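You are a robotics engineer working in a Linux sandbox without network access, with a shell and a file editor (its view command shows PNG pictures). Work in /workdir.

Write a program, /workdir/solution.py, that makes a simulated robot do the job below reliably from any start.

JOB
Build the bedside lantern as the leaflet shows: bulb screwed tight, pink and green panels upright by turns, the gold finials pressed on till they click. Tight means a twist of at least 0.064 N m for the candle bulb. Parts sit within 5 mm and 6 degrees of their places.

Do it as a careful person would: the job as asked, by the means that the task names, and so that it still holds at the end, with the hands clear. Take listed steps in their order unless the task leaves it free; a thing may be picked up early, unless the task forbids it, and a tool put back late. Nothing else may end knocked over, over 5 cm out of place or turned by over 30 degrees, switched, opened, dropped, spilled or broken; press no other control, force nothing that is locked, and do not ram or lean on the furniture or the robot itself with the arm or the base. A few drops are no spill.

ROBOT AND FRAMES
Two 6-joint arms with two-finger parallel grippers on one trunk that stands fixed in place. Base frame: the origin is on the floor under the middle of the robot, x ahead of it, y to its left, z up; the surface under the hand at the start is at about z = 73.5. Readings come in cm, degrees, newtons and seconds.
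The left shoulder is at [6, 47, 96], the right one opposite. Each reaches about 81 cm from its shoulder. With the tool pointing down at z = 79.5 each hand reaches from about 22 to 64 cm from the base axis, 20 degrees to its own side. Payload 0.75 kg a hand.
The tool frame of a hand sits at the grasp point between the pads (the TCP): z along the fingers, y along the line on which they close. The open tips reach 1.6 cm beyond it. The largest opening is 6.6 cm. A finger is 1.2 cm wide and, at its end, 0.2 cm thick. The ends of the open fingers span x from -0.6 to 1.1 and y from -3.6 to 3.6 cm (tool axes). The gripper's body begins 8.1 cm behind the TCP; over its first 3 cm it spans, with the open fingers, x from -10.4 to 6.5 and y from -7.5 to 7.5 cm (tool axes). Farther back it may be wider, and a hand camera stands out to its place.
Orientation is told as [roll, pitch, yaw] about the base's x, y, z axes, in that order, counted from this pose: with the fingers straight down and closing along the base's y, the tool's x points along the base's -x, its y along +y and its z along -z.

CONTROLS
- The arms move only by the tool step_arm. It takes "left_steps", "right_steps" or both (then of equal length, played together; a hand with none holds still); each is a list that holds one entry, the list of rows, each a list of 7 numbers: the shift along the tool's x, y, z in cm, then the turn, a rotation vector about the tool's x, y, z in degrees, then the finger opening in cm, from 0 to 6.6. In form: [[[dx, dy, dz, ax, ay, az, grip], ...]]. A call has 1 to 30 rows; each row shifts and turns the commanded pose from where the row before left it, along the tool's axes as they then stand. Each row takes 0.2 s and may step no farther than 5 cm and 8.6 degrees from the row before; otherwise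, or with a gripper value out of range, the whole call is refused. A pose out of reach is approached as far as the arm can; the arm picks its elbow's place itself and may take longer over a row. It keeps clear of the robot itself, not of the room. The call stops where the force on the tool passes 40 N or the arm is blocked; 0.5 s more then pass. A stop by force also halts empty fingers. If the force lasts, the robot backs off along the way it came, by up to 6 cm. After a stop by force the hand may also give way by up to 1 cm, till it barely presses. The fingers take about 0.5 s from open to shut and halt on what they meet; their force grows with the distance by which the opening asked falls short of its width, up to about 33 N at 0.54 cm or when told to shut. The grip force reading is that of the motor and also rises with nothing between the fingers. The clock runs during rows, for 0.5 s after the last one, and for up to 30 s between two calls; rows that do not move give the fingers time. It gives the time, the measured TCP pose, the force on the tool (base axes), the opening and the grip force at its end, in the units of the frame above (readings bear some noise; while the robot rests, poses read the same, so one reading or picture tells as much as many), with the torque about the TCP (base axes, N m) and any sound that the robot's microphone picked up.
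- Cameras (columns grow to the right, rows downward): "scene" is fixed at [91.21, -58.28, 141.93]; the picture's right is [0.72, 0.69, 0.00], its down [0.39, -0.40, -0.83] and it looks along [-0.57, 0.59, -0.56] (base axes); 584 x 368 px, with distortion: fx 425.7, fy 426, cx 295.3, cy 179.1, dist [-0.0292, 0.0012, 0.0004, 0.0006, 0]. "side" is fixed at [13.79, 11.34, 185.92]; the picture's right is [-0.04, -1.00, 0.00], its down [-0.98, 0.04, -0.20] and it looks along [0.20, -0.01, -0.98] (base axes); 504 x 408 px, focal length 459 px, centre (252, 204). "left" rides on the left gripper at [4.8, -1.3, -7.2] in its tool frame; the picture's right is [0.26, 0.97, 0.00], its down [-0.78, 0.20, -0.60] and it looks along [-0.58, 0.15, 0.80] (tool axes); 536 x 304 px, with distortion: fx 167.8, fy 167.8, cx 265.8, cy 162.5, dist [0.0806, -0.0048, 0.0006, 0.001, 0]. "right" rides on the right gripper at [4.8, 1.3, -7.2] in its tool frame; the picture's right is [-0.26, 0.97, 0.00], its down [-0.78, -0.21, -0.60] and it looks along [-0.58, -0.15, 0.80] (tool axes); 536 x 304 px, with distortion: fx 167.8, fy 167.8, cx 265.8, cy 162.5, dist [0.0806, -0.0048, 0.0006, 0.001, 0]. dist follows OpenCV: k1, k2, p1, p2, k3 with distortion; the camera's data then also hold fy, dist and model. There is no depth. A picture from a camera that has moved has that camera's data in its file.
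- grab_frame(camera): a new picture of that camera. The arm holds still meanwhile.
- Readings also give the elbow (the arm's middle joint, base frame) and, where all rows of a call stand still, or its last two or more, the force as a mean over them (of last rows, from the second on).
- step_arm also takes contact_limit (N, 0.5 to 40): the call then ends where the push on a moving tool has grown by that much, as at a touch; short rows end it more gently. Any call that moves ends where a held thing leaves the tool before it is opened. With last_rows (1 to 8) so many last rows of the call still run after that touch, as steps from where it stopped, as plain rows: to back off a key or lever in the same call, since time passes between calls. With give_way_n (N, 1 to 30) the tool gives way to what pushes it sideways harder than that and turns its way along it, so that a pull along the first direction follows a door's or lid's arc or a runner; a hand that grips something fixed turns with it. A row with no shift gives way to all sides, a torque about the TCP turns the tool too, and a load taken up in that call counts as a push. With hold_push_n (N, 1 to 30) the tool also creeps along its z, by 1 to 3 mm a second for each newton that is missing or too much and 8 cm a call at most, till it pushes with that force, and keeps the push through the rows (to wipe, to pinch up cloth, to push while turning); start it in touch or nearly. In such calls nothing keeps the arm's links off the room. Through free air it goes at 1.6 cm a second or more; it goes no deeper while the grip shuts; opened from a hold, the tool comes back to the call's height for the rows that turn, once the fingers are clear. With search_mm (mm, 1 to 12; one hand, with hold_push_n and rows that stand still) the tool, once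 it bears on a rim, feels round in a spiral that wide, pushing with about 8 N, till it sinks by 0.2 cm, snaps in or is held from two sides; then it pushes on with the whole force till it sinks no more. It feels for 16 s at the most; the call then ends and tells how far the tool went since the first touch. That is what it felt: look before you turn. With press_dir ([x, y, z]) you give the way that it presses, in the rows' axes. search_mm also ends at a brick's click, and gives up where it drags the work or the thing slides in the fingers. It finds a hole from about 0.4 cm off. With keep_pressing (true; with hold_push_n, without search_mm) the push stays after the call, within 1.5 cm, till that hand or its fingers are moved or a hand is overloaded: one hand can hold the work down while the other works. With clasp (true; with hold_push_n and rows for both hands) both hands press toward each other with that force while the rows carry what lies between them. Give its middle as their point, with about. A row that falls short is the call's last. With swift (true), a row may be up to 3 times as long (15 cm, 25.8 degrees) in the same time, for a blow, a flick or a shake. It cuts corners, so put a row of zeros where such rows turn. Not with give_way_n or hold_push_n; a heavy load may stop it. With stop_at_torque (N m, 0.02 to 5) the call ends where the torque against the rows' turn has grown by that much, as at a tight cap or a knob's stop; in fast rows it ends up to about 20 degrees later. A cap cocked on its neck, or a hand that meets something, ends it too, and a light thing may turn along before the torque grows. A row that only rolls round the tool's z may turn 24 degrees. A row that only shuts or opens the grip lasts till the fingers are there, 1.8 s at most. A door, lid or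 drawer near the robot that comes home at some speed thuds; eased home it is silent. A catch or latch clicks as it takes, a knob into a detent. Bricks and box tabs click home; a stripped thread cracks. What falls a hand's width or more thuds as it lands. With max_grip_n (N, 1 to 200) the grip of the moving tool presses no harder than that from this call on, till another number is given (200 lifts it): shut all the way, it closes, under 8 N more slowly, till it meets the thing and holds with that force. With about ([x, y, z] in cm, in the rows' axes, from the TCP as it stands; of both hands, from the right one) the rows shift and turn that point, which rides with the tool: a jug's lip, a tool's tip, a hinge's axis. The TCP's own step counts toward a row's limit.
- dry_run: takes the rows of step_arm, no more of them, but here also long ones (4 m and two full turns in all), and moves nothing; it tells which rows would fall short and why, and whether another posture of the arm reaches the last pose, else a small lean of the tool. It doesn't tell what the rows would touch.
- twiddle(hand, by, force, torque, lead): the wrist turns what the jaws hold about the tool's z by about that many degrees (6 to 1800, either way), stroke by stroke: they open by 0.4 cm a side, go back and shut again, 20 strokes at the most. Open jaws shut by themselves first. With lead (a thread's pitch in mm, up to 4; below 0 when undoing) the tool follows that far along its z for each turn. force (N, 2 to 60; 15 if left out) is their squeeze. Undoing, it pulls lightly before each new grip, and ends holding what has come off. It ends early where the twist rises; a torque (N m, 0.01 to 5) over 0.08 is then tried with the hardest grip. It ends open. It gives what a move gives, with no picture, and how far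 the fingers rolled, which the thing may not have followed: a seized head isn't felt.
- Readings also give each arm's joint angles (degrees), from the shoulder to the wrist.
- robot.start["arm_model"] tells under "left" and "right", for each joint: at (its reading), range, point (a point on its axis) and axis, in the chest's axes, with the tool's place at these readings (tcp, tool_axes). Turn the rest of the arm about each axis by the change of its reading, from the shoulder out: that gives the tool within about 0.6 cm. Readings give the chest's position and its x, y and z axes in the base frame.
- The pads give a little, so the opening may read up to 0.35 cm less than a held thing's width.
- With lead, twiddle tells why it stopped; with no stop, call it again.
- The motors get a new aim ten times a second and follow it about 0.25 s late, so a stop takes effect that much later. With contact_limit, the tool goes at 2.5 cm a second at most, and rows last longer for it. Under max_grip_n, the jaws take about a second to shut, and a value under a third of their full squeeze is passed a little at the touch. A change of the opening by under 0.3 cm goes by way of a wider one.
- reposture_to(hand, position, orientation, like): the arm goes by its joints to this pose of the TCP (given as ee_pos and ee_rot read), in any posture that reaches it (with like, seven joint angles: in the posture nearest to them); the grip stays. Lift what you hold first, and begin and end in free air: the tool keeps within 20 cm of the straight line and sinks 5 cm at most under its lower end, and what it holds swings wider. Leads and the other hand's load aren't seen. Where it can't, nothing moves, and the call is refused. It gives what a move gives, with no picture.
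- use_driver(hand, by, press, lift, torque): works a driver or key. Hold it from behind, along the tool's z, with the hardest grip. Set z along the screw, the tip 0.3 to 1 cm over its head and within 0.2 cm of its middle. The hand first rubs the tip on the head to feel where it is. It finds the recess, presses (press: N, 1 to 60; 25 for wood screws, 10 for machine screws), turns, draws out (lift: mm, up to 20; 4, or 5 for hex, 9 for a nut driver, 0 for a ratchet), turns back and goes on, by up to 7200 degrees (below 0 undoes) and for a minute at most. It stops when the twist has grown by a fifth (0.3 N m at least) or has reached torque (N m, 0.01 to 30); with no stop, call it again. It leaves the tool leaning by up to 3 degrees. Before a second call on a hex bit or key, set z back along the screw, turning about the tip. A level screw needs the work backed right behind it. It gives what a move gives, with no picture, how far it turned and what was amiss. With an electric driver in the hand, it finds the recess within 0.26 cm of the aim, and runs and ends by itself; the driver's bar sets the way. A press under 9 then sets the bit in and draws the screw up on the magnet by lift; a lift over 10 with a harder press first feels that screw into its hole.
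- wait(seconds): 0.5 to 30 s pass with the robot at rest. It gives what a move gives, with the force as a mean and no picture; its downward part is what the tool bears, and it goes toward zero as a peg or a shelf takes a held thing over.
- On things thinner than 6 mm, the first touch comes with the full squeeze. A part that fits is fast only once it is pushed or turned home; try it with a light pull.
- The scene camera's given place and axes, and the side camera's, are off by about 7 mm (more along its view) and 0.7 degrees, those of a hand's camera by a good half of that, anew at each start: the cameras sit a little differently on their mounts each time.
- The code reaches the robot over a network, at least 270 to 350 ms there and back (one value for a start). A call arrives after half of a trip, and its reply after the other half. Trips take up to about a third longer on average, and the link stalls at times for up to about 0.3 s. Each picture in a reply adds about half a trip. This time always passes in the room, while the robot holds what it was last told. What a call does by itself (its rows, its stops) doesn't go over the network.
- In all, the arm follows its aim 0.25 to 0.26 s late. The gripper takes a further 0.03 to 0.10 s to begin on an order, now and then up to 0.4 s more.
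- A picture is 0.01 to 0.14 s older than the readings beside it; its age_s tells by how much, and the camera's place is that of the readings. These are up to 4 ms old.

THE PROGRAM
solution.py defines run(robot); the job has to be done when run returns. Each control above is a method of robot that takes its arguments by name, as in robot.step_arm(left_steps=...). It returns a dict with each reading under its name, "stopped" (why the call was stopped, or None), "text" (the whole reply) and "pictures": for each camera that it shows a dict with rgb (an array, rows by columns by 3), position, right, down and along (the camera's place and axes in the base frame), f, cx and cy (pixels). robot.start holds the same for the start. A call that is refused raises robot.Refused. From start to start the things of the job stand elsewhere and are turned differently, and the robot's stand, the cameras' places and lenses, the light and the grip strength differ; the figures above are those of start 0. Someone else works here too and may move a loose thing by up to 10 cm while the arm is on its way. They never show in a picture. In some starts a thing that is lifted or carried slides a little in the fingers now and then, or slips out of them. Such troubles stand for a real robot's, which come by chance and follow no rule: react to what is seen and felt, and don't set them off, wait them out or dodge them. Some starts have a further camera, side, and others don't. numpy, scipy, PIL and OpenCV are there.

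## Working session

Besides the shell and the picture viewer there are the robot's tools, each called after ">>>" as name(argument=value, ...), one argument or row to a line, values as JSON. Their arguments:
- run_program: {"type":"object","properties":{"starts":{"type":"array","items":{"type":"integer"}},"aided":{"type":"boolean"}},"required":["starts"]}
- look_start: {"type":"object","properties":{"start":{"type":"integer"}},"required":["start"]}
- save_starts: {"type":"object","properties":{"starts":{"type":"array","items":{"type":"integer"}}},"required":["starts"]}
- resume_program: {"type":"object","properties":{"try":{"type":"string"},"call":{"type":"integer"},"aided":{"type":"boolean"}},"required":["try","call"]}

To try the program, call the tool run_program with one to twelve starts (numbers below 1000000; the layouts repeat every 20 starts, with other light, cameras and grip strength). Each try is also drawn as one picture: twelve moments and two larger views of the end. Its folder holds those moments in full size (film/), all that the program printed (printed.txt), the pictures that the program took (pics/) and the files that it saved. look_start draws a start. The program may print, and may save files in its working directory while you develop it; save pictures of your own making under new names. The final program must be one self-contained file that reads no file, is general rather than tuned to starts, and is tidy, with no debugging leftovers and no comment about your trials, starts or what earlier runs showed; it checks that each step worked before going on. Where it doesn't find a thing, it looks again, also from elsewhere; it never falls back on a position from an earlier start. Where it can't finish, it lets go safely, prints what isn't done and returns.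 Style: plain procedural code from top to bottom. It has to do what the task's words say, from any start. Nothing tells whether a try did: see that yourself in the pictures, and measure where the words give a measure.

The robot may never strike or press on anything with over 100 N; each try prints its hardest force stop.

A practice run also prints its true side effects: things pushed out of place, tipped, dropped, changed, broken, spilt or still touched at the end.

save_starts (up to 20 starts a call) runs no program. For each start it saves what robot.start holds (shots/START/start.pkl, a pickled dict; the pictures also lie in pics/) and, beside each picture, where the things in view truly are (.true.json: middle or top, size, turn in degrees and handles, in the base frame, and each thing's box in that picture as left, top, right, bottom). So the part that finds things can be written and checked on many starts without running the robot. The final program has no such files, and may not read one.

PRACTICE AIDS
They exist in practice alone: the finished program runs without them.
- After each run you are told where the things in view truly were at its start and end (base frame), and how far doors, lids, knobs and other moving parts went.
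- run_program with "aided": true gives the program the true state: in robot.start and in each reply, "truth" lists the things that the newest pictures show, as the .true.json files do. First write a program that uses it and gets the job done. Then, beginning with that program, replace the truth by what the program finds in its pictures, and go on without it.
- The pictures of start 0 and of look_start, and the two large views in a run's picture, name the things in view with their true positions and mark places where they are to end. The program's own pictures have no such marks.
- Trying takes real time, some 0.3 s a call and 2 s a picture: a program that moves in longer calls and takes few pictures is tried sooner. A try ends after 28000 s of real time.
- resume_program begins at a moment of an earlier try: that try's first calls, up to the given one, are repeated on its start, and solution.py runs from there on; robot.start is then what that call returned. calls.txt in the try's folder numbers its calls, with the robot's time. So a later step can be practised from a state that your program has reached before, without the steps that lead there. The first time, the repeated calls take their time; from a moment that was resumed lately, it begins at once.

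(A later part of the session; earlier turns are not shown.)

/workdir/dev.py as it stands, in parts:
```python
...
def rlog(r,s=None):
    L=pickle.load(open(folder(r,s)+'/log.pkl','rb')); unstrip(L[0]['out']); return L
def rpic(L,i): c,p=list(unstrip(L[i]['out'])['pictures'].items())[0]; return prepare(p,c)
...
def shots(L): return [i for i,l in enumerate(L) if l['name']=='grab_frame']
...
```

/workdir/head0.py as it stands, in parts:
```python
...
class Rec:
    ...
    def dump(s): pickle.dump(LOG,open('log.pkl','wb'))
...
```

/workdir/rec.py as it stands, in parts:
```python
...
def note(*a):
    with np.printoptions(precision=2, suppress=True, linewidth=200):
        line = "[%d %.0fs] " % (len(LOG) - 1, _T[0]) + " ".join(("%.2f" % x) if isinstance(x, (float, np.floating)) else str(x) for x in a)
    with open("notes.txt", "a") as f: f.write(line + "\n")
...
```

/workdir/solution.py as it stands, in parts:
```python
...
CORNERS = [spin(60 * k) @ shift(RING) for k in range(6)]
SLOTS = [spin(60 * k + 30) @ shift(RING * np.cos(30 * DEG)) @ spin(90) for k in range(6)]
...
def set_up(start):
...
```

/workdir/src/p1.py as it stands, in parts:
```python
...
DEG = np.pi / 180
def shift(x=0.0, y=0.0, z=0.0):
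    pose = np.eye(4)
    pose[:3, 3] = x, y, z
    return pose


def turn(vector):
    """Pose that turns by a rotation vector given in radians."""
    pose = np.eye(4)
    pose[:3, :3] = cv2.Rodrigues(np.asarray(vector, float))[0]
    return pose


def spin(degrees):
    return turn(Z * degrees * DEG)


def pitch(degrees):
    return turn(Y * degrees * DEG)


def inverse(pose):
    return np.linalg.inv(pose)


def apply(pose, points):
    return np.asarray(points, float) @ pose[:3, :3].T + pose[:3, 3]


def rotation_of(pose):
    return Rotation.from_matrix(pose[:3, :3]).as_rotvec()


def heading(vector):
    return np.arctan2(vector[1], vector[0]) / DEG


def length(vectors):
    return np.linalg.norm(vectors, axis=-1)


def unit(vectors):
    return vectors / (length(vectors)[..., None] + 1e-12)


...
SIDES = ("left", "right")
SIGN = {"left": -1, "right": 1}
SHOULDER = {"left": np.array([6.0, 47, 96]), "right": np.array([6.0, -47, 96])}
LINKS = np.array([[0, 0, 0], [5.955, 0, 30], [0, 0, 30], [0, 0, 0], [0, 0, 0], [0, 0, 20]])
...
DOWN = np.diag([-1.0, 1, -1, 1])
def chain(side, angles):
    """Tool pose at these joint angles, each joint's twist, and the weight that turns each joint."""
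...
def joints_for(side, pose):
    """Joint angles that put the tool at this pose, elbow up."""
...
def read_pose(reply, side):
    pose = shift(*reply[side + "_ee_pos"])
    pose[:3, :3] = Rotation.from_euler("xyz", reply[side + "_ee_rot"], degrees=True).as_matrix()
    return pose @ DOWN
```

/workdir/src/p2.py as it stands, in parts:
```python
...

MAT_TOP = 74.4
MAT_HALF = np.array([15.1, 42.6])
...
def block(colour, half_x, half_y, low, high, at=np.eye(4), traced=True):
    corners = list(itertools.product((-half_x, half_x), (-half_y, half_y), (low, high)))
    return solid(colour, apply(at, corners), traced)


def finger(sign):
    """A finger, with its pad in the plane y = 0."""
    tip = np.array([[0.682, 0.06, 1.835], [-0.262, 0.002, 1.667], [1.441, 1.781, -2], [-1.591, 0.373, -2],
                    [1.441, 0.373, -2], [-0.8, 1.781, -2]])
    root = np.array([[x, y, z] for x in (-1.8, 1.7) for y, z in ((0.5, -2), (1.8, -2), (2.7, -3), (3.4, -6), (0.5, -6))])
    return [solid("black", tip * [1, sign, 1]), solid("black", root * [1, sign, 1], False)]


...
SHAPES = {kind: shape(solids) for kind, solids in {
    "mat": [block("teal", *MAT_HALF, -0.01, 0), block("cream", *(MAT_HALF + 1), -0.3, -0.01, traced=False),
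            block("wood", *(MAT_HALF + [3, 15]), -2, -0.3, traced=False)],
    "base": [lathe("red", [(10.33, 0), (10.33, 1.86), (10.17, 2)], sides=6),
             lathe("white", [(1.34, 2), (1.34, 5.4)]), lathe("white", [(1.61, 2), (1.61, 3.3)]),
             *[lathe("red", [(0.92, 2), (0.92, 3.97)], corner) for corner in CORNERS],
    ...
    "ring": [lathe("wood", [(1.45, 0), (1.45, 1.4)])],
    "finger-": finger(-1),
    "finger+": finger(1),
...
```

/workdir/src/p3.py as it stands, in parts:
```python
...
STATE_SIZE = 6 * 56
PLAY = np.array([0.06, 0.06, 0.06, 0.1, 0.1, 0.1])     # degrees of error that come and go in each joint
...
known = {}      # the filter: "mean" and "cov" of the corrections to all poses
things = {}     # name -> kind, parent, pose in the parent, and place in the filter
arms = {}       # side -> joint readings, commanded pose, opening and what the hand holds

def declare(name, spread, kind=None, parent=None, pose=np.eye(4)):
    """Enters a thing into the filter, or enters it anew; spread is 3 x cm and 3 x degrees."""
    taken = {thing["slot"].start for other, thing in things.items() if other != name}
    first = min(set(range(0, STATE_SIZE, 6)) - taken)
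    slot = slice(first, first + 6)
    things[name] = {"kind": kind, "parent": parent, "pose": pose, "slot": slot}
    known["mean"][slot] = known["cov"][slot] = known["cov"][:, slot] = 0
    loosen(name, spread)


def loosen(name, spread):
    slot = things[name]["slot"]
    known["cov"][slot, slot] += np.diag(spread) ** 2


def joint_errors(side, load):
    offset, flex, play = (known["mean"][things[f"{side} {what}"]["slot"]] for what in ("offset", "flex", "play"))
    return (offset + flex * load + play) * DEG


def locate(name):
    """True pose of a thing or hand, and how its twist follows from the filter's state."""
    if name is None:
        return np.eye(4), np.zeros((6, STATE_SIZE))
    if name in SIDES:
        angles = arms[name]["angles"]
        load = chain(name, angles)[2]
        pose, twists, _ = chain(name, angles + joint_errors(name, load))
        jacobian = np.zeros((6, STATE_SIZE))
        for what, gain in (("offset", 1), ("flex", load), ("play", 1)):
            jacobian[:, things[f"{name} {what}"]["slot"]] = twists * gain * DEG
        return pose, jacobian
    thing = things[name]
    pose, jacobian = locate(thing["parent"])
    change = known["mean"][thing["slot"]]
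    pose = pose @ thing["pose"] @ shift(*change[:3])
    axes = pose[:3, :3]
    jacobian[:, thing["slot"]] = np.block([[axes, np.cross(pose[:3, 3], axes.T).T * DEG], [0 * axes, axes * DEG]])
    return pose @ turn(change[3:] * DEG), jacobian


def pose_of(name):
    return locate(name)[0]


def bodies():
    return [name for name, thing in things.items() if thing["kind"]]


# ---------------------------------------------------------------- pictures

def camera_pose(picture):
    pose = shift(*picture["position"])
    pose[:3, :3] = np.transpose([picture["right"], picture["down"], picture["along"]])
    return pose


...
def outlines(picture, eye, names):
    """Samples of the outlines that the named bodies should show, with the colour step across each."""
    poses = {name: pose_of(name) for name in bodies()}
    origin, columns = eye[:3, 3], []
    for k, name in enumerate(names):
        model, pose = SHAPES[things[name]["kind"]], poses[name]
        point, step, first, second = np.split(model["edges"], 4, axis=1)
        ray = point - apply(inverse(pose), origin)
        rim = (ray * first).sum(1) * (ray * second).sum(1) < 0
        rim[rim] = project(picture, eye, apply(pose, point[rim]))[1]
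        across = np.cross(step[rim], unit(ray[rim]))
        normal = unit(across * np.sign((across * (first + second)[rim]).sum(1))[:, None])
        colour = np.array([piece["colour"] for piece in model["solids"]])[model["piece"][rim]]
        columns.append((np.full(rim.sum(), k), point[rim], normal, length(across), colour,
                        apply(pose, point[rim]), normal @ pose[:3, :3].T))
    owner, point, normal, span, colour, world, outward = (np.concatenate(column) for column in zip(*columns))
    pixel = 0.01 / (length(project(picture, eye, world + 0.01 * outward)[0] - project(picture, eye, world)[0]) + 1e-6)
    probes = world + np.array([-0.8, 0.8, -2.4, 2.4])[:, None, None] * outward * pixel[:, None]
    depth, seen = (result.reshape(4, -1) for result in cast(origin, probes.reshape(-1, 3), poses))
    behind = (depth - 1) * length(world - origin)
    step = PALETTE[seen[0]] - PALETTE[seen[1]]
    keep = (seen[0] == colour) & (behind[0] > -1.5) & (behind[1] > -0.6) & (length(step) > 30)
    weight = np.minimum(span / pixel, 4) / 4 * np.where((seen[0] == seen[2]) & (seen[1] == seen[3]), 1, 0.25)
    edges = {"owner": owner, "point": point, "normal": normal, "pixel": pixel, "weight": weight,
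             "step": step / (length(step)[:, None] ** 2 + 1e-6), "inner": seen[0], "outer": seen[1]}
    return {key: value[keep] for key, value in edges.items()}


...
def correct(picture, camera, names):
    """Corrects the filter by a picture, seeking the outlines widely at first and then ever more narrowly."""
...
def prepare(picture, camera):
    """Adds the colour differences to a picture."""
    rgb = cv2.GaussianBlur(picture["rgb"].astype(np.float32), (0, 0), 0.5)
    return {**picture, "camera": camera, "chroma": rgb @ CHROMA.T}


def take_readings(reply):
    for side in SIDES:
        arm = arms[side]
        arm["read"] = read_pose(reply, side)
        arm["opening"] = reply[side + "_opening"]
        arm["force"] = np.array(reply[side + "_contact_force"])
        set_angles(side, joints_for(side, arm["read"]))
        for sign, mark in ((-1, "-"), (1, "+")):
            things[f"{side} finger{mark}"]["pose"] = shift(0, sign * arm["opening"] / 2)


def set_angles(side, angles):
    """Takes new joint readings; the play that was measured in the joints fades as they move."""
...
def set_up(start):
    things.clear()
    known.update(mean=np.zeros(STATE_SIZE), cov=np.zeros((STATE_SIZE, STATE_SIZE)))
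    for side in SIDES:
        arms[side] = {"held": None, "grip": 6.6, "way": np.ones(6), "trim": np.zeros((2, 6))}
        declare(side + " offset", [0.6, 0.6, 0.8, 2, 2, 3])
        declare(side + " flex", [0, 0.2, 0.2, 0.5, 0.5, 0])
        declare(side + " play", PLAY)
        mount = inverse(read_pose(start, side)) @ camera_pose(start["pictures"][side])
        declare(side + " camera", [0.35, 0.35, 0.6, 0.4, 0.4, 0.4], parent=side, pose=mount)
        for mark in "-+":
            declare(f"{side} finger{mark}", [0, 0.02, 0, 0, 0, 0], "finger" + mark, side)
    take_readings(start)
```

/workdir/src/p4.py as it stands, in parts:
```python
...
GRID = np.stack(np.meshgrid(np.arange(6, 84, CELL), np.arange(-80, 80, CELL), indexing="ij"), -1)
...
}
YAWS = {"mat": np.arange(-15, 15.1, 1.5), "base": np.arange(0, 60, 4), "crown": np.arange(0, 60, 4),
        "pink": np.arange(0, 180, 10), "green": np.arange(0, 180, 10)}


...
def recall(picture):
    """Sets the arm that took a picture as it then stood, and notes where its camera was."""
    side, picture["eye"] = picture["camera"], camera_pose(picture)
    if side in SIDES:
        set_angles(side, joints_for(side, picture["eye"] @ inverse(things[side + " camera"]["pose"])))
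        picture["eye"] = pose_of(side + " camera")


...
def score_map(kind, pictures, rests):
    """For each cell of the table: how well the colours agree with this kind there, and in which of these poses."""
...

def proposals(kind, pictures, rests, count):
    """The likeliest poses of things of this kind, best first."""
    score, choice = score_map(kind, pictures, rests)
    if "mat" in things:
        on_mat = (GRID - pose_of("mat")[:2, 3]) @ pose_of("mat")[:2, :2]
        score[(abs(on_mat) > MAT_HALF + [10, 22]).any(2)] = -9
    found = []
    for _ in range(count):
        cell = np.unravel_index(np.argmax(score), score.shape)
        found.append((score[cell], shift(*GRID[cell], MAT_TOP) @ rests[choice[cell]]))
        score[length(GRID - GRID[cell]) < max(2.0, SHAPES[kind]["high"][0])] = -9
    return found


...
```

```bash
cd /workdir && python - <<'E'
s=open('src/p3.py').read()
a=s.index('def declare(');b=s.index('def loosen')
s=s[:a]+'''def declare(name, spread, kind=None, parent=None, pose=np.eye(4), pivot=None):
    """Enters a thing into the filter, or enters it anew.

    The spread tells how unsure its pose is, along and about the parent's axes: 3 x cm, 3 x degrees."""
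    taken = {thing["slot"].start for other, thing in things.items() if other != name}
    first = min(set(range(0, STATE_SIZE, 6)) - taken)
    slot, pivot = slice(first, first + 6), pose[:3, 3] if pivot is None else pivot
    things[name] = {"kind": kind, "parent": parent, "pivot": pivot, "pose": shift(*-pivot) @ pose, "slot": slot}
    known["mean"][slot] = known["cov"][slot] = known["cov"][:, slot] = 0
    loosen(name, spread)


'''+s[b:]
s=s.replace('''    pose = pose @ thing["pose"] @ shift(*change[:3])
''','''    pose = pose @ shift(*thing["pivot"] + change[:3])
''').replace('''    return pose @ turn(change[3:] * DEG), jacobian
''','''    return pose @ turn(change[3:] * DEG) @ thing["pose"], jacobian
''')
s=s.replace('''            things[f"{side} finger{mark}"]["pose"] = shift(0, sign * arm["opening"] / 2)''','''            things[f"{side} finger{mark}"]["pivot"] = Y * sign * arm["opening"] / 2''')
s=s.replace('''        arms[side] = {"held": None, "grip": 6.6, "way": np.ones(6), "trim": np.zeros((2, 6))}
''','''        mount = inverse(read_pose(start, side)) @ camera_pose(start["pictures"][side])
        arms[side] = {"mount": mount, "held": None, "grip": 6.6, "way": np.ones(6), "trim": np.zeros((2, 6)), "aim": None}
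''').replace('''        declare(side + " play", PLAY)
        mount = inverse(read_pose(start, side)) @ camera_pose(start["pictures"][side])
''','''        declare(side + " play", PLAY)
''')
s=s.replace('(length(step) > 30)','(length(step) > 22)')
s=s.replace('''def bodies():
    return [name for name, thing in things.items() if thing["kind"]]
''','''def bodies():
    return [name for name, thing in things.items() if thing["kind"]]


def carrier(name):
    """The hand that a thing rides on, if any."""
    parent = things[name]["parent"]
    return parent if parent in SIDES or parent is None else carrier(parent)
''')
open('src/p3.py','w').write(s)

s=open('src/p2.py').read()
s=s.replace('''    "finger-": finger(-1),''','''    "hand": [block("black", 2.6, 7.5, -12, -8.1), block("black", 3.2, 3.2, -24, -12),
             block("black", 2.2, 2.8, -11, -7, shift(4.4)), block("black", 4.2, 2.6, -16, -9, shift(-6.3))],
    "forearm": [block("black", 3, 3, -30, 2)],
    "finger-": finger(-1),''')
open('src/p2.py','w').write(s)

s=open('src/p4.py').read()
s=s.replace('inverse(things[side + " camera"]["pose"])','inverse(arms[side]["mount"])')
a=s.index('def proposals')
s=s[:a]+'''def proposals(kind, pictures, rests):
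    """Scores and poses of things of this kind that the pictures may show, the likeliest first."""
    score, choice = score_map(kind, pictures, rests)
    if "mat" in things:
        on_mat = (GRID - pose_of("mat")[:2, 3]) @ pose_of("mat")[:2, :2]
        score[(abs(on_mat) > MAT_HALF + [10, 22]).any(2)] = 0
    while score.max() > 0.2:
        cell = np.unravel_index(np.argmax(score), score.shape)
        yield score[cell], shift(*GRID[cell], MAT_TOP) @ rests[choice[cell]]
        score[length(GRID - GRID[cell]) < max(2.0, SHAPES[kind]["high"][0])] = 0


def learn_from(picture, names=None):
    side = picture["camera"]
    recall(picture)
    names = [name for name in names or bodies() if "finger" not in name or carrier(name) == side]
    return correct(picture, side + " camera", names)


def snapshot():
    return known["mean"].copy(), known["cov"].copy(), dict(things)


def go_back(saved):
    known["mean"], known["cov"] = saved[0].copy(), saved[1].copy()
    things.clear()
    things.update(saved[2])


def fit(name, pictures):
    """Fits a thing to the pictures, and gives the share of its outline that they then show."""
    for picture in pictures:
        learn_from(picture, [name])
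    fitted = snapshot()
    due, share = np.transpose([learn_from(picture, [name]).get(name, (0, 0)) for picture in pictures])
    go_back(fitted)
    return due @ share / (due.sum() + 5)


def find(name, pictures):
    """Enters a thing where the pictures show one of its kind that isn't yet known.  Tells whether they do."""
    kind, before, angles = name.split()[0], snapshot(), {side: arms[side]["angles"] for side in SIDES}
    best, result = 0.55, None
    for rests in RESTS[kind]:
        go_back(before)
        for _, pose in itertools.islice(proposals(kind, pictures, rests), 6):
            off_mat = (abs(apply(inverse(pose_of("mat")), pose[:3, 3])[:2]) > MAT_HALF).any()
            declare(name, [0.4, 0.4, 0.3 * off_mat, 0, 0, 5 * (len(rests) > 1)], kind, None, pose)
            share = fit(name, pictures)
            note("find", name, _, share, pose_of(name)[:3, 3], len(rests))
            if share > best:
                best, result = share, snapshot()
            go_back(before)
            if share > 0.55:
                break
    go_back(result or before)
    for side in SIDES:
        set_angles(side, angles[side])
    return result is not None


'''
s=s.replace('''YAWS = {"mat": np.arange(-15, 15.1, 1.5), "base": np.arange(0, 60, 4), "crown": np.arange(0, 60, 4),
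        "pink": np.arange(0, 180, 10), "green": np.arange(0, 180, 10)}
''','''

def turned(first, last, step, pose=np.eye(4)):
    return [spin(angle) @ pose for angle in np.arange(first, last, step)]


# For each kind, the ways in which it may rest on the table.
RESTS = {"base": [turned(0, 60, 4)], "crown": [turned(0, 60, 4)], "bulb": [[np.eye(4)]], "ring": [[np.eye(4)]],
         "post": [[np.eye(4)]], "pink": [turned(0, 180, 10)], "green": [turned(0, 180, 10)],
         "finial": [[np.eye(4)], turned(0, 360, 20, shift(-1.1, 0, 0.85) @ pitch(90))]}
''')
open('src/p4.py','w').write(s)
E
cat > src/p5.py <<'E'
# ---------------------------------------------------------------- moving

REACH = 59.7                                               # from the shoulder to the wrist
LIMITS = np.array([[-170, -95, 20, -100, 12, -165], [170, 67, 170, 100, 120, 165]]) * DEG
SAG = np.array([0, 1.3, 1.2, 2.0, 2.0, 0])                 # degrees that each joint yields to the arm's weight
FRICTION = np.array([0.13, 0.9, 0.5, 0.2, 0.25, 0.2])      # degrees by which each joint trails its aim
STIFFNESS = np.array([43, 265, 227, 10, 37, 10]) * 100.0   # N cm per radian


class Trouble(Exception):
    """A step didn't work."""


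def call(robot, control, **arguments):
    reply = getattr(robot, control)(**arguments)
    take_readings(reply)
    return reply


def wanted_readings(side, pose):
    angles = joints_for(side, pose)
    return angles - joint_errors(side, chain(side, angles)[2])


def stretch(side, pose):
    return length(apply(pose, -LINKS[5]) - SHOULDER[side])


def reachable(side, pose):
    angles = joints_for(side, pose)
    return stretch(side, pose) <= REACH + 0.01 and (angles > LIMITS[0]).all() and (angles < LIMITS[1]).all()


def leaned(side, pose, pivot):
    """This pose, leaned toward the shoulder about a pivot just as far as is needed to reach it."""
    axis = unit(np.cross(Z, SHOULDER[side] - pivot))
    for _ in range(20):
        excess = stretch(side, pose) - REACH
        if excess < 0.005:
            break
        pose = shift(*pivot) @ turn(axis * excess / length(apply(pose, -LINKS[5]) - pivot)) @ shift(*-pivot) @ pose
    return pose


def command_for(side, readings):
    """The pose to command so that the soft joints, moving on as they last did, come to these readings."""
    arm = arms[side]
    lead = arm["way"] * FRICTION - SAG * chain(side, readings)[2] + np.where(arm["way"] > 0, *arm["trim"])
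    angles = readings + lead * DEG
    angles[2] = max(angles[2], LIMITS[0, 2])
    return chain(side, angles)[0]


def resume_control(robot, side):
    """Sets the commanded pose anew, to where the arm now stands."""
    arm = arms[side]
    arm["command"], arm["aim"] = command_for(side, arm["angles"]), None
    angles = np.insert(joints_for(side, arm["command"]) / DEG, 2, 0)
    call(robot, "reposture_to", hand=side, position=arm["command"][:3, 3].tolist(), like=angles.tolist(),
         orientation=Rotation.from_matrix((arm["command"] @ DOWN)[:3, :3]).as_euler("xyz", degrees=True).tolist())


def rows_to(side, command):
    arm, rows = arms[side], []
    change = inverse(arm["command"]) @ command
    rotation = rotation_of(change)
    count = int(max(length(change[:3, 3]) / 4.9, length(rotation) / (8.4 * DEG))) + 1
    for k in range(count):
        step = apply(turn(-rotation * k / count), change[:3, 3] / count)
        rows.append([*step.tolist(), *(rotation / count / DEG).tolist(), float(arm["grip"])])
    arm["command"] = command
    return rows


def eased(side, waypoints, pace):
    """Joint readings, one set per row, along these waypoints: at most pace cm a row, slower at both ends."""
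    waypoints = np.array(waypoints)
    poses = [chain(side, angles)[0] for angles in waypoints]
    costs = [max(length(b[:3, 3] - a[:3, 3]), length(rotation_of(inverse(a) @ b)) / DEG / 2.2,
                 abs(after - before).max() / DEG / 3.5, 1e-6) / pace
             for a, b, before, after in zip(poses, poses[1:], waypoints, waypoints[1:])]
    marks = np.concatenate([[0], np.cumsum(costs)])
    count = int(marks[-1] + 2 * min(1, marks[-1]) ** 0.5) + 1
    speeds = np.minimum(np.minimum(np.arange(count) + 1, np.arange(count, 0, -1) - 0.4) / 3, 1)
    times = np.cumsum(speeds) / speeds.sum() * marks[-1]
    return np.transpose([np.interp(times, marks, column) for column in waypoints.T])


def rows_along(side, path, pace):
    """Rows that take the hand through a list of true poses."""
    arm, rows = arms[side], []
    here = arm["angles"] if arm["aim"] is None else arm["aim"]
    for readings in eased(side, [here] + [wanted_readings(side, pose) for pose in path], pace):
        arm["way"] = np.where(abs(readings - here) > 0.01 * DEG, np.sign(readings - here), arm["way"])
        rows += rows_to(side, command_for(side, readings))
        here = readings
    arm["aim"] = here
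    return rows


def play(robot, side, rows, **options):
    """Runs the rows, and gives all that the robot told of them."""
    told = ""
    for first in range(0, len(rows), 30):
        reply = call(robot, "step_arm", **{side + "_steps": [rows[first:first + 30]]}, **options)
        told += reply["text"]
        if reply["stopped"] or "out of reach" in reply["text"]:
            resume_control(robot, side)
            raise Trouble(f"the {side} arm was stopped: {reply['stopped'] or 'out of reach'}")
    return told


def follow(robot, side, path, pace=3.2, **options):
    arms[side]["aim"] = None
    return play(robot, side, rows_along(side, path, pace), **options)


def set_grip(robot, side, opening, **options):
    arms[side]["grip"] = opening
    return play(robot, side, [[0, 0, 0, 0, 0, 0, float(opening)]], **options)


def look(robot, side, free=True):
    """Takes a picture and corrects the filter by it; after a free move, also the arm's trim."""
    arm = arms[side]
    picture = prepare(robot.grab_frame(camera=side)["pictures"][side], side)
    loosen(side + " offset", [0.02] * 6)
    picture["match"] = learn_from(picture)
    if free and arm["aim"] is not None:
        arm["trim"] += 0.35 * np.clip((arm["aim"] - arm["angles"]) / DEG, -1, 1) * [arm["way"] > 0, arm["way"] < 0]
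    arm["aim"] = None
    return picture


# ---------------------------------------------------------------- keeping clear

SAFE_HEIGHT = MAT_TOP + 21.5
LEAFLET = np.array([[18 + 0.6 * z, y, z] for y in np.arange(-40, 41, 2.0) for z in np.arange(0, 26, 2.0)])


def obstacles(*ignored):
    """Points on everything that stands in the room."""
    clouds = [apply(pose_of(name), SHAPES[things[name]["kind"]]["cloud"]) for name in bodies()
              if name != "mat" and name not in ignored and not carrier(name)]
    return np.vstack([*clouds, apply(pose_of("mat"), LEAFLET)])


def outfit(opening, load=None):
    """The shapes that move with a hand, each with its pose in the tool frame; load is one more such pair."""
    parts = [("hand", np.eye(4)), ("finger-", shift(0, -opening / 2)), ("finger+", shift(0, opening / 2))]
    return parts + [load] if load else parts


def load_of(side):
    name = arms[side]["held"]
    return name and (things[name]["kind"], inverse(pose_of(side)) @ pose_of(name))


def lowest(pose, parts):
    return min(apply(pose @ at, SHAPES[kind]["points"])[:, 2].min() for kind, at in parts)


def clearance(side, pose, parts, cloud):
    """How far the forearm and what moves with the hand keep from these points, up to 2 cm."""
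    angles = joints_for(side, pose)
    forearm = shift(*apply(pose, -LINKS[5])) @ turn(Z * SIGN[side] * angles[0]) @ turn(Y * (angles[1] + angles[2]))
    least = 2.0
    for kind, at in [("forearm", forearm)] + [(kind, pose @ at) for kind, at in parts]:
        model, local = SHAPES[kind], apply(inverse(at), cloud)
        local = local[((local > model["low"] - least) & (local < model["high"] + least)).all(1)]
        for piece in model["solids"] if len(local) else ():
            least = min(least, (local @ piece["faces"][:, :3].T + piece["faces"][:, 3]).max(1).min())
    return least


def rising(side, pose, parts, depth):
    """Poses from this one up to the safe height; where the reach ends, they lean about a point below."""
    path, pivot = [pose], (pose @ parts[-1][1])[:3, 3] - Z * depth
    while lowest(path[-1], parts) < SAFE_HEIGHT and len(path) < 30:
        rise = 1.5 * len(path)
        path.append(leaned(side, shift(z=rise) @ pose, pivot + Z * rise))
    return path


def way_up(side, pose, parts, cloud):
    """The roomiest path from this pose to the safe height, and what its narrows cost."""
    best = np.inf, rising(side, pose, parts, 0)
    for aside, depth in itertools.product((0, 2.5, -2.5) if parts[-1][0] in PANELS else (0,), (0, 300)):
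        path = [pose @ shift(0, aside * k / 2) for k in range(2) if aside]
        path += rising(side, pose @ shift(0, aside), parts, depth)
        cost = 0.1 * abs(aside)
        for step in path:
            room = clearance(side, step, parts, cloud) if reachable(side, step) else -9
            cost += 0.3 * max(0, 1.3 - room) ** 2 + 20 * max(0, 0.15 - room)
            if cost >= best[0]:
                break
        else:
            best = cost, path
        if best[0] < 0.25:
            break
    return best


def joint_line(side, start, end):
    first, last = joints_for(side, start), joints_for(side, end)
    return [chain(side, angles)[0] for angles in np.linspace(first, last, int(abs(last - first).max() / (4 * DEG)) + 2)]


def crossing(side, start, goal, parts):
    """A path between two poses at the safe height that keeps above it."""
    floor = min(SAFE_HEIGHT, lowest(start, parts), lowest(goal, parts)) - 0.7
    for rise in (0, 2, 5, 10, 15):
        ends = [leaned(side, shift(z=rise) @ pose, pose[:3, 3] - 300 * Z) for pose in (start, goal)]
        line = joint_line(side, *ends)
        if min(lowest(pose, parts) for pose in line) > floor:
            break
    return line + [goal]


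def rise(robot, side, pace=2.4):
    """Takes the hand, and what it holds, up to the safe height."""
    parts = outfit(arms[side]["opening"], load_of(side))
    path = way_up(side, pose_of(side), parts, obstacles())[1]
    if len(path) > 1:
        follow(robot, side, path[1:], pace)


def cross(robot, side, goal, opening=None):
    """Takes the hand to a pose at or above the safe height, and opens it on the way."""
    parts = outfit(arms[side]["opening"], load_of(side))
    if lowest(pose_of(side), parts) < SAFE_HEIGHT - 1:
        rise(robot, side)
    if opening is not None:
        arms[side]["grip"] = opening
    follow(robot, side, crossing(side, pose_of(side), goal, parts))


def hand_over(side, point, tilt=0, twist=0):
    """Tool pose at a point, facing away from the shoulder (or twisted from that) and tilted outward."""
    return shift(*point) @ spin(heading(point - SHOULDER[side]) + twist) @ pitch(-tilt) @ DOWN


def park(robot, side):
    pose = hand_over(side, np.array([30.0, -44 * SIGN[side], 112]))
    if length(pose_of(side)[:3, 3] - pose[:3, 3]) > 4:
        cross(robot, side, pose)


def view_of(side, point, distance, twist=0):
    """Tool pose from which the hand's camera sees a point well clear of the fingers."""
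    pose = leaned(side, hand_over(side, point, -10, twist) @ shift(-4.8 + 0.2 * distance, 0, 7.2 - distance), point)
    return rising(side, pose, outfit(6.6), 300)[-1]


E
sed -i 's/^MAT_TOP = 74.4/PANELS = ("pink", "green")\nMAT_TOP = 74.4/' src/p2.py
```

```text
(no output)
```

```bash
cd /workdir && cat > src/p6.py <<'E'
# ---------------------------------------------------------------- choosing grasps

LIFT = shift(z=2.7)     # takes any part out of its seat
WIDTH = {"bulb": 3.54, "post": 1.4, "pink": 0.42, "green": 0.42, "crown": 2.38, "finial": 1.75}
SQUEEZE = {"bulb": 15, "post": 200, "pink": 200, "green": 200, "crown": 200, "finial": 200}
DEPTH = {"bulb": 1.2, "post": 2.0, "pink": 1.4, "green": 1.4, "crown": 2.3, "finial": 1.2}
SYMMETRY = {"bulb": 20, "post": 20, "pink": 180, "green": 180, "crown": 60, "finial": 20}


def grasps(height, beyond, tilts, turns=(0,)):
    """Tool poses in a part's frame: the pads meet its axis at this height, so far beyond the TCP."""
    return [shift(z=height) @ spin(angle) @ pitch(-tilt) @ DOWN @ shift(-0.1, 0, -beyond)
            for tilt in tilts for angle in turns]


GRASPS = {"bulb": grasps(5.0, 0.5, (0, 15, 28, 40, 50)), "post": grasps(12, 0.7, (0, 10, 20, 30, 40)),
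          "pink": grasps(13, 0.7, (0, 10, -10, 20, -20, 28)), "green": grasps(13, 0.7, (0, 10, -10, 20, -20, 28)),
          "crown": grasps(3.2, 0.3, (0, 15, 28, 40), (0, 30)), "finial": grasps(1.15, 0.9, (0, 15, 28, 40))}


def gape(kind):
    return WIDTH[kind] + 1.6


def strain(side, pose):
    """How awkward this pose is for an arm."""
    if not reachable(side, pose):
        return np.inf
    _, _, _, roll, bend, twist = joints_for(side, pose) / DEG
    return (max(0, stretch(side, pose) - 56) / 4) ** 2 + (roll / 70) ** 2 + (twist / 200) ** 2 + (max(0, 30 - bend) / 15) ** 2


def best_turn(side, kind, pose, grasp, cloud, bound=np.inf):
    """Of the turns that leave a part looking the same, the one that is easiest to handle at this pose.

    Gives the cost and the turn."""
    turns, best = turned(0, 360, SYMMETRY[kind]), (bound, None)
    strains = [max(strain(side, pose @ each @ grasp), strain(side, LIFT @ pose @ each @ grasp)) for each in turns]
    for k in np.argsort(strains):
        cost, hand = strains[k], pose @ turns[k] @ grasp
        if cost >= best[0] - 0.05:
            break
        room = clearance(side, hand, outfit(gape(kind)), cloud)
        cost += max(0, 1 - room) ** 2 + 20 * max(0, 0.15 - room) + 20 * max(0, MAT_TOP - lowest(hand, outfit(0)))
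        if cost < best[0]:
            cost += way_up(side, LIFT @ hand, outfit(WIDTH[kind], (kind, inverse(grasp))), cloud)[0]
        if cost < best[0]:
            best = cost, turns[k]
    return best if best[1] is not None else (np.inf, None)


def seat_pose(seat):
    return pose_of(seat[0]) @ seat[1]


def best_move(kind, sources, seat, bound=12):
    """The easiest way to take one of the sources (name -> pose) to a seat: cost, side, name and grasp."""
    best, cloud = (bound, None, None, None), obstacles()
    clouds = {name: obstacles(name) for name in sources}
    for grasp, side in itertools.product(GRASPS[kind], SIDES):
        cost = 1.5 * (1 + grasp[2, 2])
        near = [name for name, pose in sources.items() if length(pose[:3, 3] - SHOULDER[side]) < 82]
        if near and cost < best[0]:
            cost += best_turn(side, kind, seat_pose(seat), grasp, cloud, best[0] - cost)[0]
        for name in near:
            if cost < best[0] - 0.05:
                more, each = best_turn(side, kind, sources[name], grasp, clouds[name], best[0] - cost)
                if each is not None:
                    best = cost + more, side, name, each @ grasp
    return best


def next_move(names, seat, relays):
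    """Side, part, grasp and seat of the next move toward filling a seat, by way of a relay if need be."""
    kind, sources = things[names[0]]["kind"], {name: pose_of(name) for name in names}
    best = *best_move(kind, sources, seat), seat
    for relay in relays:
        if best[0] > 2.5:
            onward = 2 + best_move(kind, {"": seat_pose(relay)}, seat, best[0] - 2)[0]
            if onward < best[0]:
                cost, *move = best_move(kind, sources, relay, best[0] - onward)
                if move[0]:
                    best = onward + cost, *move, relay
    note("plan", best[0], best[1], best[2], "relay" * (best[4] is not seat), None if best[1] is None else np.arccos(-best[3][2, 2]) / DEG)
    if best[1] is None:
        raise Trouble(f"no way to bring a {kind} to its place")
    return best[1:]


# ---------------------------------------------------------------- picking and placing

def inspect(robot, side, *names, free=True):
    """Looks, and makes sure that these things are where they are taken to be."""
    for name in names:
        loosen(name, [0.05, 0.03, 0.05, 0.3, 1, 0.3] if carrier(name) else [0.05, 0.05, 0.01, 0, 0, 0.3])
    picture = look(robot, side, free)
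    note("inspect", *["%s %.0f/%.2f" % (name, *picture["match"].get(name, (0, 0))) for name in names])
    for name in names:
        due, share = picture["match"].get(name, (0, 0))
        if due > 8 and share < 0.35:
            raise Trouble(f"the {name} isn't where it was")
    return picture


def reach_for(robot, side, name, grasp):
    """Brings the open hand round a part."""
    kind = things[name]["kind"]
    parts = outfit(gape(kind))
    park(robot, SIDES[side == "left"])
    cross(robot, side, way_up(side, pose_of(name) @ grasp, parts, obstacles())[1][-1], gape(kind))
    inspect(robot, side, name)
    follow(robot, side, way_up(side, pose_of(name) @ grasp, parts, obstacles())[1][:1:-1], 2.4)
    inspect(robot, side, name)
    follow(robot, side, [pose_of(name) @ grasp], 1.2)
    inspect(robot, side, name)
    note("at", name, (inverse(pose_of(name) @ grasp) @ pose_of(side))[:3, 3])


def pick(robot, side, name, grasp):
    kind, arm = things[name]["kind"], arms[side]
    reach_for(robot, side, name, grasp)
    held = inverse(pose_of(side)) @ pose_of(name)
    set_grip(robot, side, 0, max_grip_n=SQUEEZE[kind])
    note("opening", arm["opening"])
    if not WIDTH[kind] - 0.4 < arm["opening"] < WIDTH[kind] + 0.3:
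        set_grip(robot, side, gape(kind))
        raise Trouble(f"the fingers missed the {name}")
    between = apply(held, apply(grasp, [0, 0, 0.7]))
    declare(name, [0.1, 0.05, 0.1, 1, 2, 2], kind, side, shift(0, -between[1]) @ held, np.array([0, 0, 0.7]))
    arm["held"] = name
    follow(robot, side, [LIFT @ pose_of(side)], 1.2)
    inspect(robot, side, name)
    note("held", known["mean"][things[name]["slot"]])


def offset_from(name, seat):
    """Where a part's foot is, seen from a seat, and by how many degrees it leans from it."""
    relative = inverse(seat_pose(seat)) @ pose_of(name)
    return relative[:3, 3], np.arccos(min(1, relative[2, 2])) / DEG


def hand_at(side, seat, each, height):
    """Tool pose that has the held part at this height over a seat."""
    return seat_pose(seat) @ shift(z=height) @ each @ inverse(load_of(side)[1])


def bring(robot, side, seat):
    """Carries the held part to just over a seat.  Gives its turn there."""
    name, each = arms[side]["held"], None
    kind = things[name]["kind"]
    for stage in range(2):
        load, cloud = load_of(side), obstacles()
        each = best_turn(side, kind, seat_pose(seat), inverse(load[1]), cloud)[1]
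        if each is None:
            raise Trouble(f"the {name} can't be brought to its place as it is held")
        path = way_up(side, hand_at(side, seat, each, LIFT[2, 3]), outfit(WIDTH[kind], load), cloud)[1]
        if stage == 0 or abs(joints_for(side, path[-1]) - arms[side]["angles"]).max() > 10 * DEG:
            cross(robot, side, path[-1])
        if stage == 1:
            follow(robot, side, path[:1:-1] or path[-1:], 2.4)
        inspect(robot, side, name, seat[0])
    return each


def insert(robot, side, seat, each):
    """Sets the held part into its seat, trying anew whenever it lands on the rim."""
    name = arms[side]["held"]
    depth = DEPTH[things[name]["kind"]]
    for _ in range(8):
        follow(robot, side, [hand_at(side, seat, each, depth + 0.7)], 1.2)
        inspect(robot, side, name, seat[0])
        foot, lean = offset_from(name, seat)
        note("hover", foot, lean, known["mean"][things[name]["slot"]])
        if length(foot[:2]) > 0.25:
            continue
        follow(robot, side, [hand_at(side, seat, each, depth - 0.8)], 0.6)
        inspect(robot, side, name, seat[0], free=False)
        foot, lean = offset_from(name, seat)
        note("mouth", foot, lean, arms[side]["force"])
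        if foot[2] < depth - 0.45:
            follow(robot, side, [hand_at(side, seat, each, -0.6)], 0.6)
            inspect(robot, side, name, seat[0], free=False)
            foot, lean = offset_from(name, seat)
            note("bottom", foot, lean, arms[side]["force"])
            return
    raise Trouble(f"the {name} doesn't go into its place")


def let_go(robot, side, parent):
    """Eases the push, opens the fingers and leaves the part resting on a parent."""
    arm, name = arms[side], arms[side]["held"]
    kind = things[name]["kind"]
    declare(name, [0.05, 0.05, 0.1, 1, 1, 1], kind, parent, inverse(pose_of(parent)) @ pose_of(name))
    arm["way"], arm["held"] = np.zeros(6), None
    rows = rows_to(side, command_for(side, arm["angles"]))
    arm["grip"] = gape(kind)
    play(robot, side, rows + [[0, 0, 0, 0, 0, 0, arm["grip"]]])


def place(robot, side, seat):
    name = arms[side]["held"]
    insert(robot, side, seat, bring(robot, side, seat))
    let_go(robot, side, seat[0])
    inspect(robot, side, name, seat[0], free=False)
    rise(robot, side)
    inspect(robot, side, name, seat[0])
    note("placed", name, *offset_from(name, seat))


E
cat > src/p7.py <<'E'
# ---------------------------------------------------------------- the job

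COUNTS = {"base": 1, "crown": 1, "post": 6, "green": 3, "pink": 3, "bulb": 1, "ring": 1, "finial": 6}
NAMES = {kind: [f"{kind} {k + 1}" for k in range(count)] if count > 1 else [kind] for kind, count in COUNTS.items()}
HOLDERS = {"post": "cup", "pink": "stand", "green": "stand"}
VIEWS = {"left": [(-7, 33, 25), (7, 33, -10), (8, 12, 30), (-7, 14, -25), (-3, -2, 20)],
         "right": [(-9, -46, -25), (5, -46, 10), (8, -26, -30), (-7, -26, 25), (7, -6, -20)]}
HOLDER = ("base", shift(z=4.2))
SOCKETS = [("base", corner @ shift(z=2)) for corner in CORNERS]
PANEL_SEATS = [("base", slot @ shift(z=2)) for slot in SLOTS]
TOP = ("base", shift(z=15.76))
PINS = [("crown", corner @ shift(z=1.08)) for corner in CORNERS]
placed = []


def find_mat(robot):
    pictures = [prepare(picture, camera) for camera, picture in robot.start["pictures"].items()]
    _, pose = next(proposals("mat", pictures, turned(-15, 15.1, 1.5)))
    declare("mat", [1.5, 1.5, 0, 0, 0, 1.5], "mat", None, pose)


def find_missing(pictures):
    for kind, names in NAMES.items():
        for name in names:
            if name not in things:
                if not find(name, pictures):
                    break
                if kind in HOLDERS:
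                    declare(f"holder of {name}", [0.1, 0.1, 0, 0, 0, 1], HOLDERS[kind], None, pose_of(name))


def survey(robot):
    pictures = []
    for side in SIDES[::-1]:
        park(robot, SIDES[side == "left"])
        for x, y, twist in VIEWS[side]:
            cross(robot, side, view_of(side, apply(pose_of("mat"), [x, y, 0]), 36, twist), 6.6)
            pictures.append(look(robot, side))
    find_missing(pictures)
    note("found", [name for names in NAMES.values() for name in names if name not in things])


def occupant(seat):
    for name in bodies():
        if things[name]["parent"] == seat[0] and length(offset_from(name, seat)[0]) < 1.5:
            return name
    return None


def fill(robot, kind, seat, relays):
    while occupant(seat) is None:
        checkpoint()
        names = [name for name in NAMES[kind] if name in things and name not in placed]
        side, name, grasp, goal = next_move(names, seat, [relay for relay in relays if relay is not seat and not occupant(relay)])
        pick(robot, side, name, grasp)
        place(robot, side, goal)
    if occupant(seat) not in placed:
        placed.append(occupant(seat))


def farthest_first(seats, side):
    return sorted(seats, key=lambda seat: -length(seat_pose(seat)[:3, 3] - SHOULDER[side]))


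def tighten(robot):
    if "tight" in placed:
        return
    checkpoint()
    side = min(SIDES, key=lambda side: length(pose_of("base")[:3, 3] - SHOULDER[side]))
    axis = apply(pose_of("base"), [0, 0, offset_from("bulb", HOLDER)[0][2] + 5.5])
    grasp = inverse(pose_of("bulb")) @ leaned(side, hand_over(side, axis), axis)
    reach_for(robot, side, "bulb", grasp)
    for _ in range(1):
        reply = call(robot, "twiddle", hand=side, by=1440, force=15, torque=0.078, lead=2.5)
    arms[side]["grip"] = 5.6
    play(robot, side, [[0, 0, 0, 0, 0, 0, 5.6]] + [[0, 0, -1.5, 0, 0, 0, 5.6]] * 3)
    resume_control(robot, side)
    loosen("bulb", [0.05, 0.05, 0.5, 1, 1, 0])
    inspect(robot, side, "bulb", "base")
    rise(robot, side)
    inspect(robot, side, "bulb", "base")
    note("bulb", *offset_from("bulb", HOLDER))
    placed.append("tight")


def build(robot):
    fill(robot, "bulb", HOLDER, [])
    tighten(robot)
    for seat in farthest_first(SOCKETS, "left"):
        fill(robot, "post", seat, SOCKETS)
    slots = farthest_first(PANEL_SEATS, "left")
    pinks = [seat for seat in slots if abs(seat[1][:3, 0] @ slots[0][1][:3, 0] + 0.5) < 0.1 or seat is slots[0]]
    for kind in PANELS:
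        for seat in slots:
            if any(seat is other for other in pinks) == (kind == "pink"):
                fill(robot, kind, seat, PANEL_SEATS)
    fill(robot, "crown", TOP, [])
    for seat in farthest_first(PINS, "right"):
        fill(robot, "finial", seat, [])


def run(robot):
    set_up(robot.start)
    find_mat(robot)
    for side in SIDES:
        resume_control(robot, side)
    survey(robot)
    build(robot)
E
cat > rec.py <<'E'


import pickle, time, copy, traceback, base64, zlib
LOG = []
_CP = {}
def _strip(reply):
    out = dict(reply)
    if "pictures" in out:
        out["pictures"] = {k: {**p, "rgb": cv2.imencode(".png", p["rgb"], [cv2.IMWRITE_PNG_COMPRESSION, 1])[1]} for k, p in out["pictures"].items()}
    return out
def _snap():
    return dict(mean=known["mean"].copy(), sd=np.sqrt(abs(np.diag(known["cov"]))), things=copy.deepcopy(things), arms=copy.deepcopy(arms))
def note(*a):
    with np.printoptions(precision=2, suppress=True, linewidth=200):
        line = "[%d %.0fs] " % (len(LOG) - 1, _T[0]) + " ".join(("%.2f" % x) if isinstance(x, (float, np.floating)) else str(x) for x in a)
    with open("notes.txt", "a") as f: f.write(line + "\n")
_T = [0]
def checkpoint():
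    _CP[len(LOG) - 1] = zlib.compress(pickle.dumps((known["mean"], known["cov"], things, arms, {k: v for k, v in globals().items() if k in ("placed", "done", "memory")})))
    note("CHECKPOINT")
class Spy:
    def __init__(self, robot):
        self._r = robot; self.start = robot.start; self.Refused = robot.Refused
        LOG.append(dict(name="start", kw={}, out=_strip(robot.start)))
    def __getattr__(self, name):
        def f(**kw):
            pre = copy.deepcopy(arms)
            try: out = getattr(self._r, name)(**kw)
            except self._r.Refused as e:
                note("REFUSED", name, e); raise
            LOG.append(dict(name=name, kw=kw, out=_strip(out), arms=pre))
            _T[0] = out.get("time", _T[0])
            odd = [l for l in out.get("text", "").split("\n") if not l.startswith(("left_", "right_", "chest", "time", "left joints", "right joints"))] if name != "grab_frame" else []
            if odd: note(name, odd)
            return out
        return f
_look = look
def look(robot, side, *a, **k):
    before = known["mean"].copy()
    picture = _look(robot, side, *a, **k)
    LOG[-1]["snaps"] = {side: dict(_snap(), before=before, match=picture.get("match"))}
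    return picture
_run = run
def run(robot):
    t = time.process_time()
    try:
        robot = Spy(robot)
        if "RESUME" in globals():
            LOG.extend([dict(name="", kw={}, out={})] * RESUME[0])
            known["mean"], known["cov"], th, ar, extra = pickle.loads(zlib.decompress(base64.b64decode(RESUME[1])))
            things.update(th); arms.update(ar); globals().update(extra)
            globals().get("experiment", build)(robot)
        else: _run(robot)
    except Exception:
        note(traceback.format_exc()); print(traceback.format_exc()[-200:])
    finally:
        note("cpu", time.process_time() - t)
        pickle.dump(LOG, open("log.pkl", "wb"))
        pickle.dump(_CP, open("cp.pkl", "wb"))
E
cat > mk.sh <<'E'
#!/bin/bash
# dev build: ./mk.sh [exp.py|-] [run start call]   (with run/start/call: embeds that checkpoint for resume_program)
cd /workdir; X=$1; [ "$X" = "-" ] && X=; cat src/p[0-9].py $X rec.py > solution.py
[ -n "$2" ] && python - >> solution.py <<P
import pickle,base64,glob
cp=pickle.load(open(glob.glob('runs/%03d_start$3*'%int('$2'))[0]+'/cp.pkl','rb'))
print('RESUME = (%d, %r)'%($4,base64.b64encode(cp[$4])))
P
python -c "import ast;ast.parse(open('solution.py').read())"
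E
echo 'def note(*a): print(*[("%.2f"%x) if isinstance(x,(float,np.floating)) else x for x in a])
def checkpoint(): pass' >> dev.py
cat > t10.py <<'E'
from t6 import *
import t6,dev
for s in map(int,sys.argv[1:]):
    dev.note=lambda *a:None
    L=rlog(5,s); S=shots(L); cams=[list(L[i]['snaps'])[0] for i in S]
    sel=[i for i,c in zip(S,cams) if c=='left'][:4]+[i for i,c in zip(S,cams) if c=='right'][:5]
    class R: start=L[0]['out']
    set_up(R.start); find_mat(R); P=[]
    for i in sel:
        take_readings(L[i-1]['out']); p=rpic(L,i); learn_from(p); P.append(p)
    t=time.time(); find_missing(P); print(s,'%.1fs'%(time.time()-t),'missing',[n for v in NAMES.values() for n in v if n not in things])
    print([(pose_of(n)[:3,3].round(1).tolist(),int(pose_of(n)[2,2])) for n in NAMES['finial'] if n in things])
    dev.note=note; placed.clear()
    def fake(robot,kind,seat,relays):
        while occupant(seat) is None:
            t=time.time()
            names=[n for n in NAMES[kind] if n in things and n not in placed]
            if not names: return
            try: side,name,grasp,goal=next_move(names,seat,[r for r in relays if r is not seat and not occupant(r)])
            except Trouble as e: print(e); name,goal=names[0],seat
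            declare(name,[0]*6,kind,goal[0],goal[1]); print('      %.1fs'%(time.time()-t),end='')
        placed.append(occupant(seat))
    dev.fill=fake; dev.tighten=lambda r:None; build(None)
E
python t10.py 0 8
```

```text
0 15.4s missing []
[([48.7, -28.9, 74.4], 1), ([37.6, -26.2, 74.4], 1), ([37.9, -34.3, 74.5], 1), ([32.1, -26.4, 74.4], 1), ([27.3, -41.4, 74.4], 1), ([42.1, -36.7, 74.1], 1)]
plan 0.39 left bulb  28.00
      0.1splan 0.15 left post 1  10.00
      0.1splan 0.14 left post 2  10.00
      0.2splan 0.11 left post 3  0.00
      0.2splan 0.11 left post 4  0.00
      0.2splan 0.11 left post 5  0.00
      0.2splan 0.11 left post 6  0.00
      0.2splan 1.57 left pink 3  10.00
      0.5splan 0.84 left pink 1  0.00
      0.4splan 0.82 left pink 2  0.00
      0.8splan 0.96 left green 2  0.00
      0.5splan 0.86 left green 1  0.00
      0.5splan 0.98 left green 3  0.00
      0.8splan 1.02 left crown  40.00
      0.1splan 12 None None  None
no way to bring a finial to its place
      0.1splan 12 None None  None
no way to bring a finial to its place
      0.1splan 1.52 right finial 3  40.00
      0.1splan 1.57 right finial 4  40.00
      0.2splan 1.27 right finial 5  15.00
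      0.1splan 5.43 right finial 6  15.00
      0.1s8 14.0s missing ['ring']
[([45.2, -42.2, 74.4], 1), ([51.6, -40.8, 74.4], 1), ([35.9, -39.8, 74.4], 1), ([35.9, -44.9, 74.4], 1), ([45.5, -54.7, 74.2], 1), ([53.2, -52.4, 74.2], 1)]
plan 0.06 right bulb  15.00
      0.0splan 0.37 right post 2  30.00
      0.2splan 1.00 right post 6  40.00
      0.2splan 1.21 left post 4  40.00
      0.4splan 0.39 left post 1  30.00
      0.1splan 0.30 left post 3  20.00
      0.3splan 0.20 left post 5  20.00
      0.1splan 5.44 left pink 1 relay 28.00
      3.0splan 1.83 right pink 1  20.00
      0.4splan 1.71 left pink 2  28.00
      0.8splan 1.67 left pink 3  28.00
      0.2splan 12 None None  None
no way to bring a green to its place
      1.1splan 12 None None  None
no way to bring a green to its place
      0.0splan 12 None None  None
no way to bring a green to its place
      0.0splan 0.67 right crown  15.00
      0.1splan 1.55 right finial 1  40.00
      0.1splan 1.23 right finial 2  40.00
      0.1splan 1.36 right finial 3  28.00
      0.1splan 1.02 right finial 4  15.00
      0.1splan 0.98 right finial 6  0.00
      0.2splan 1.10 right finial 5  0.00
      0.1s
```

```bash
cd /workdir && ./mk.sh
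```

```text
(no output)
```

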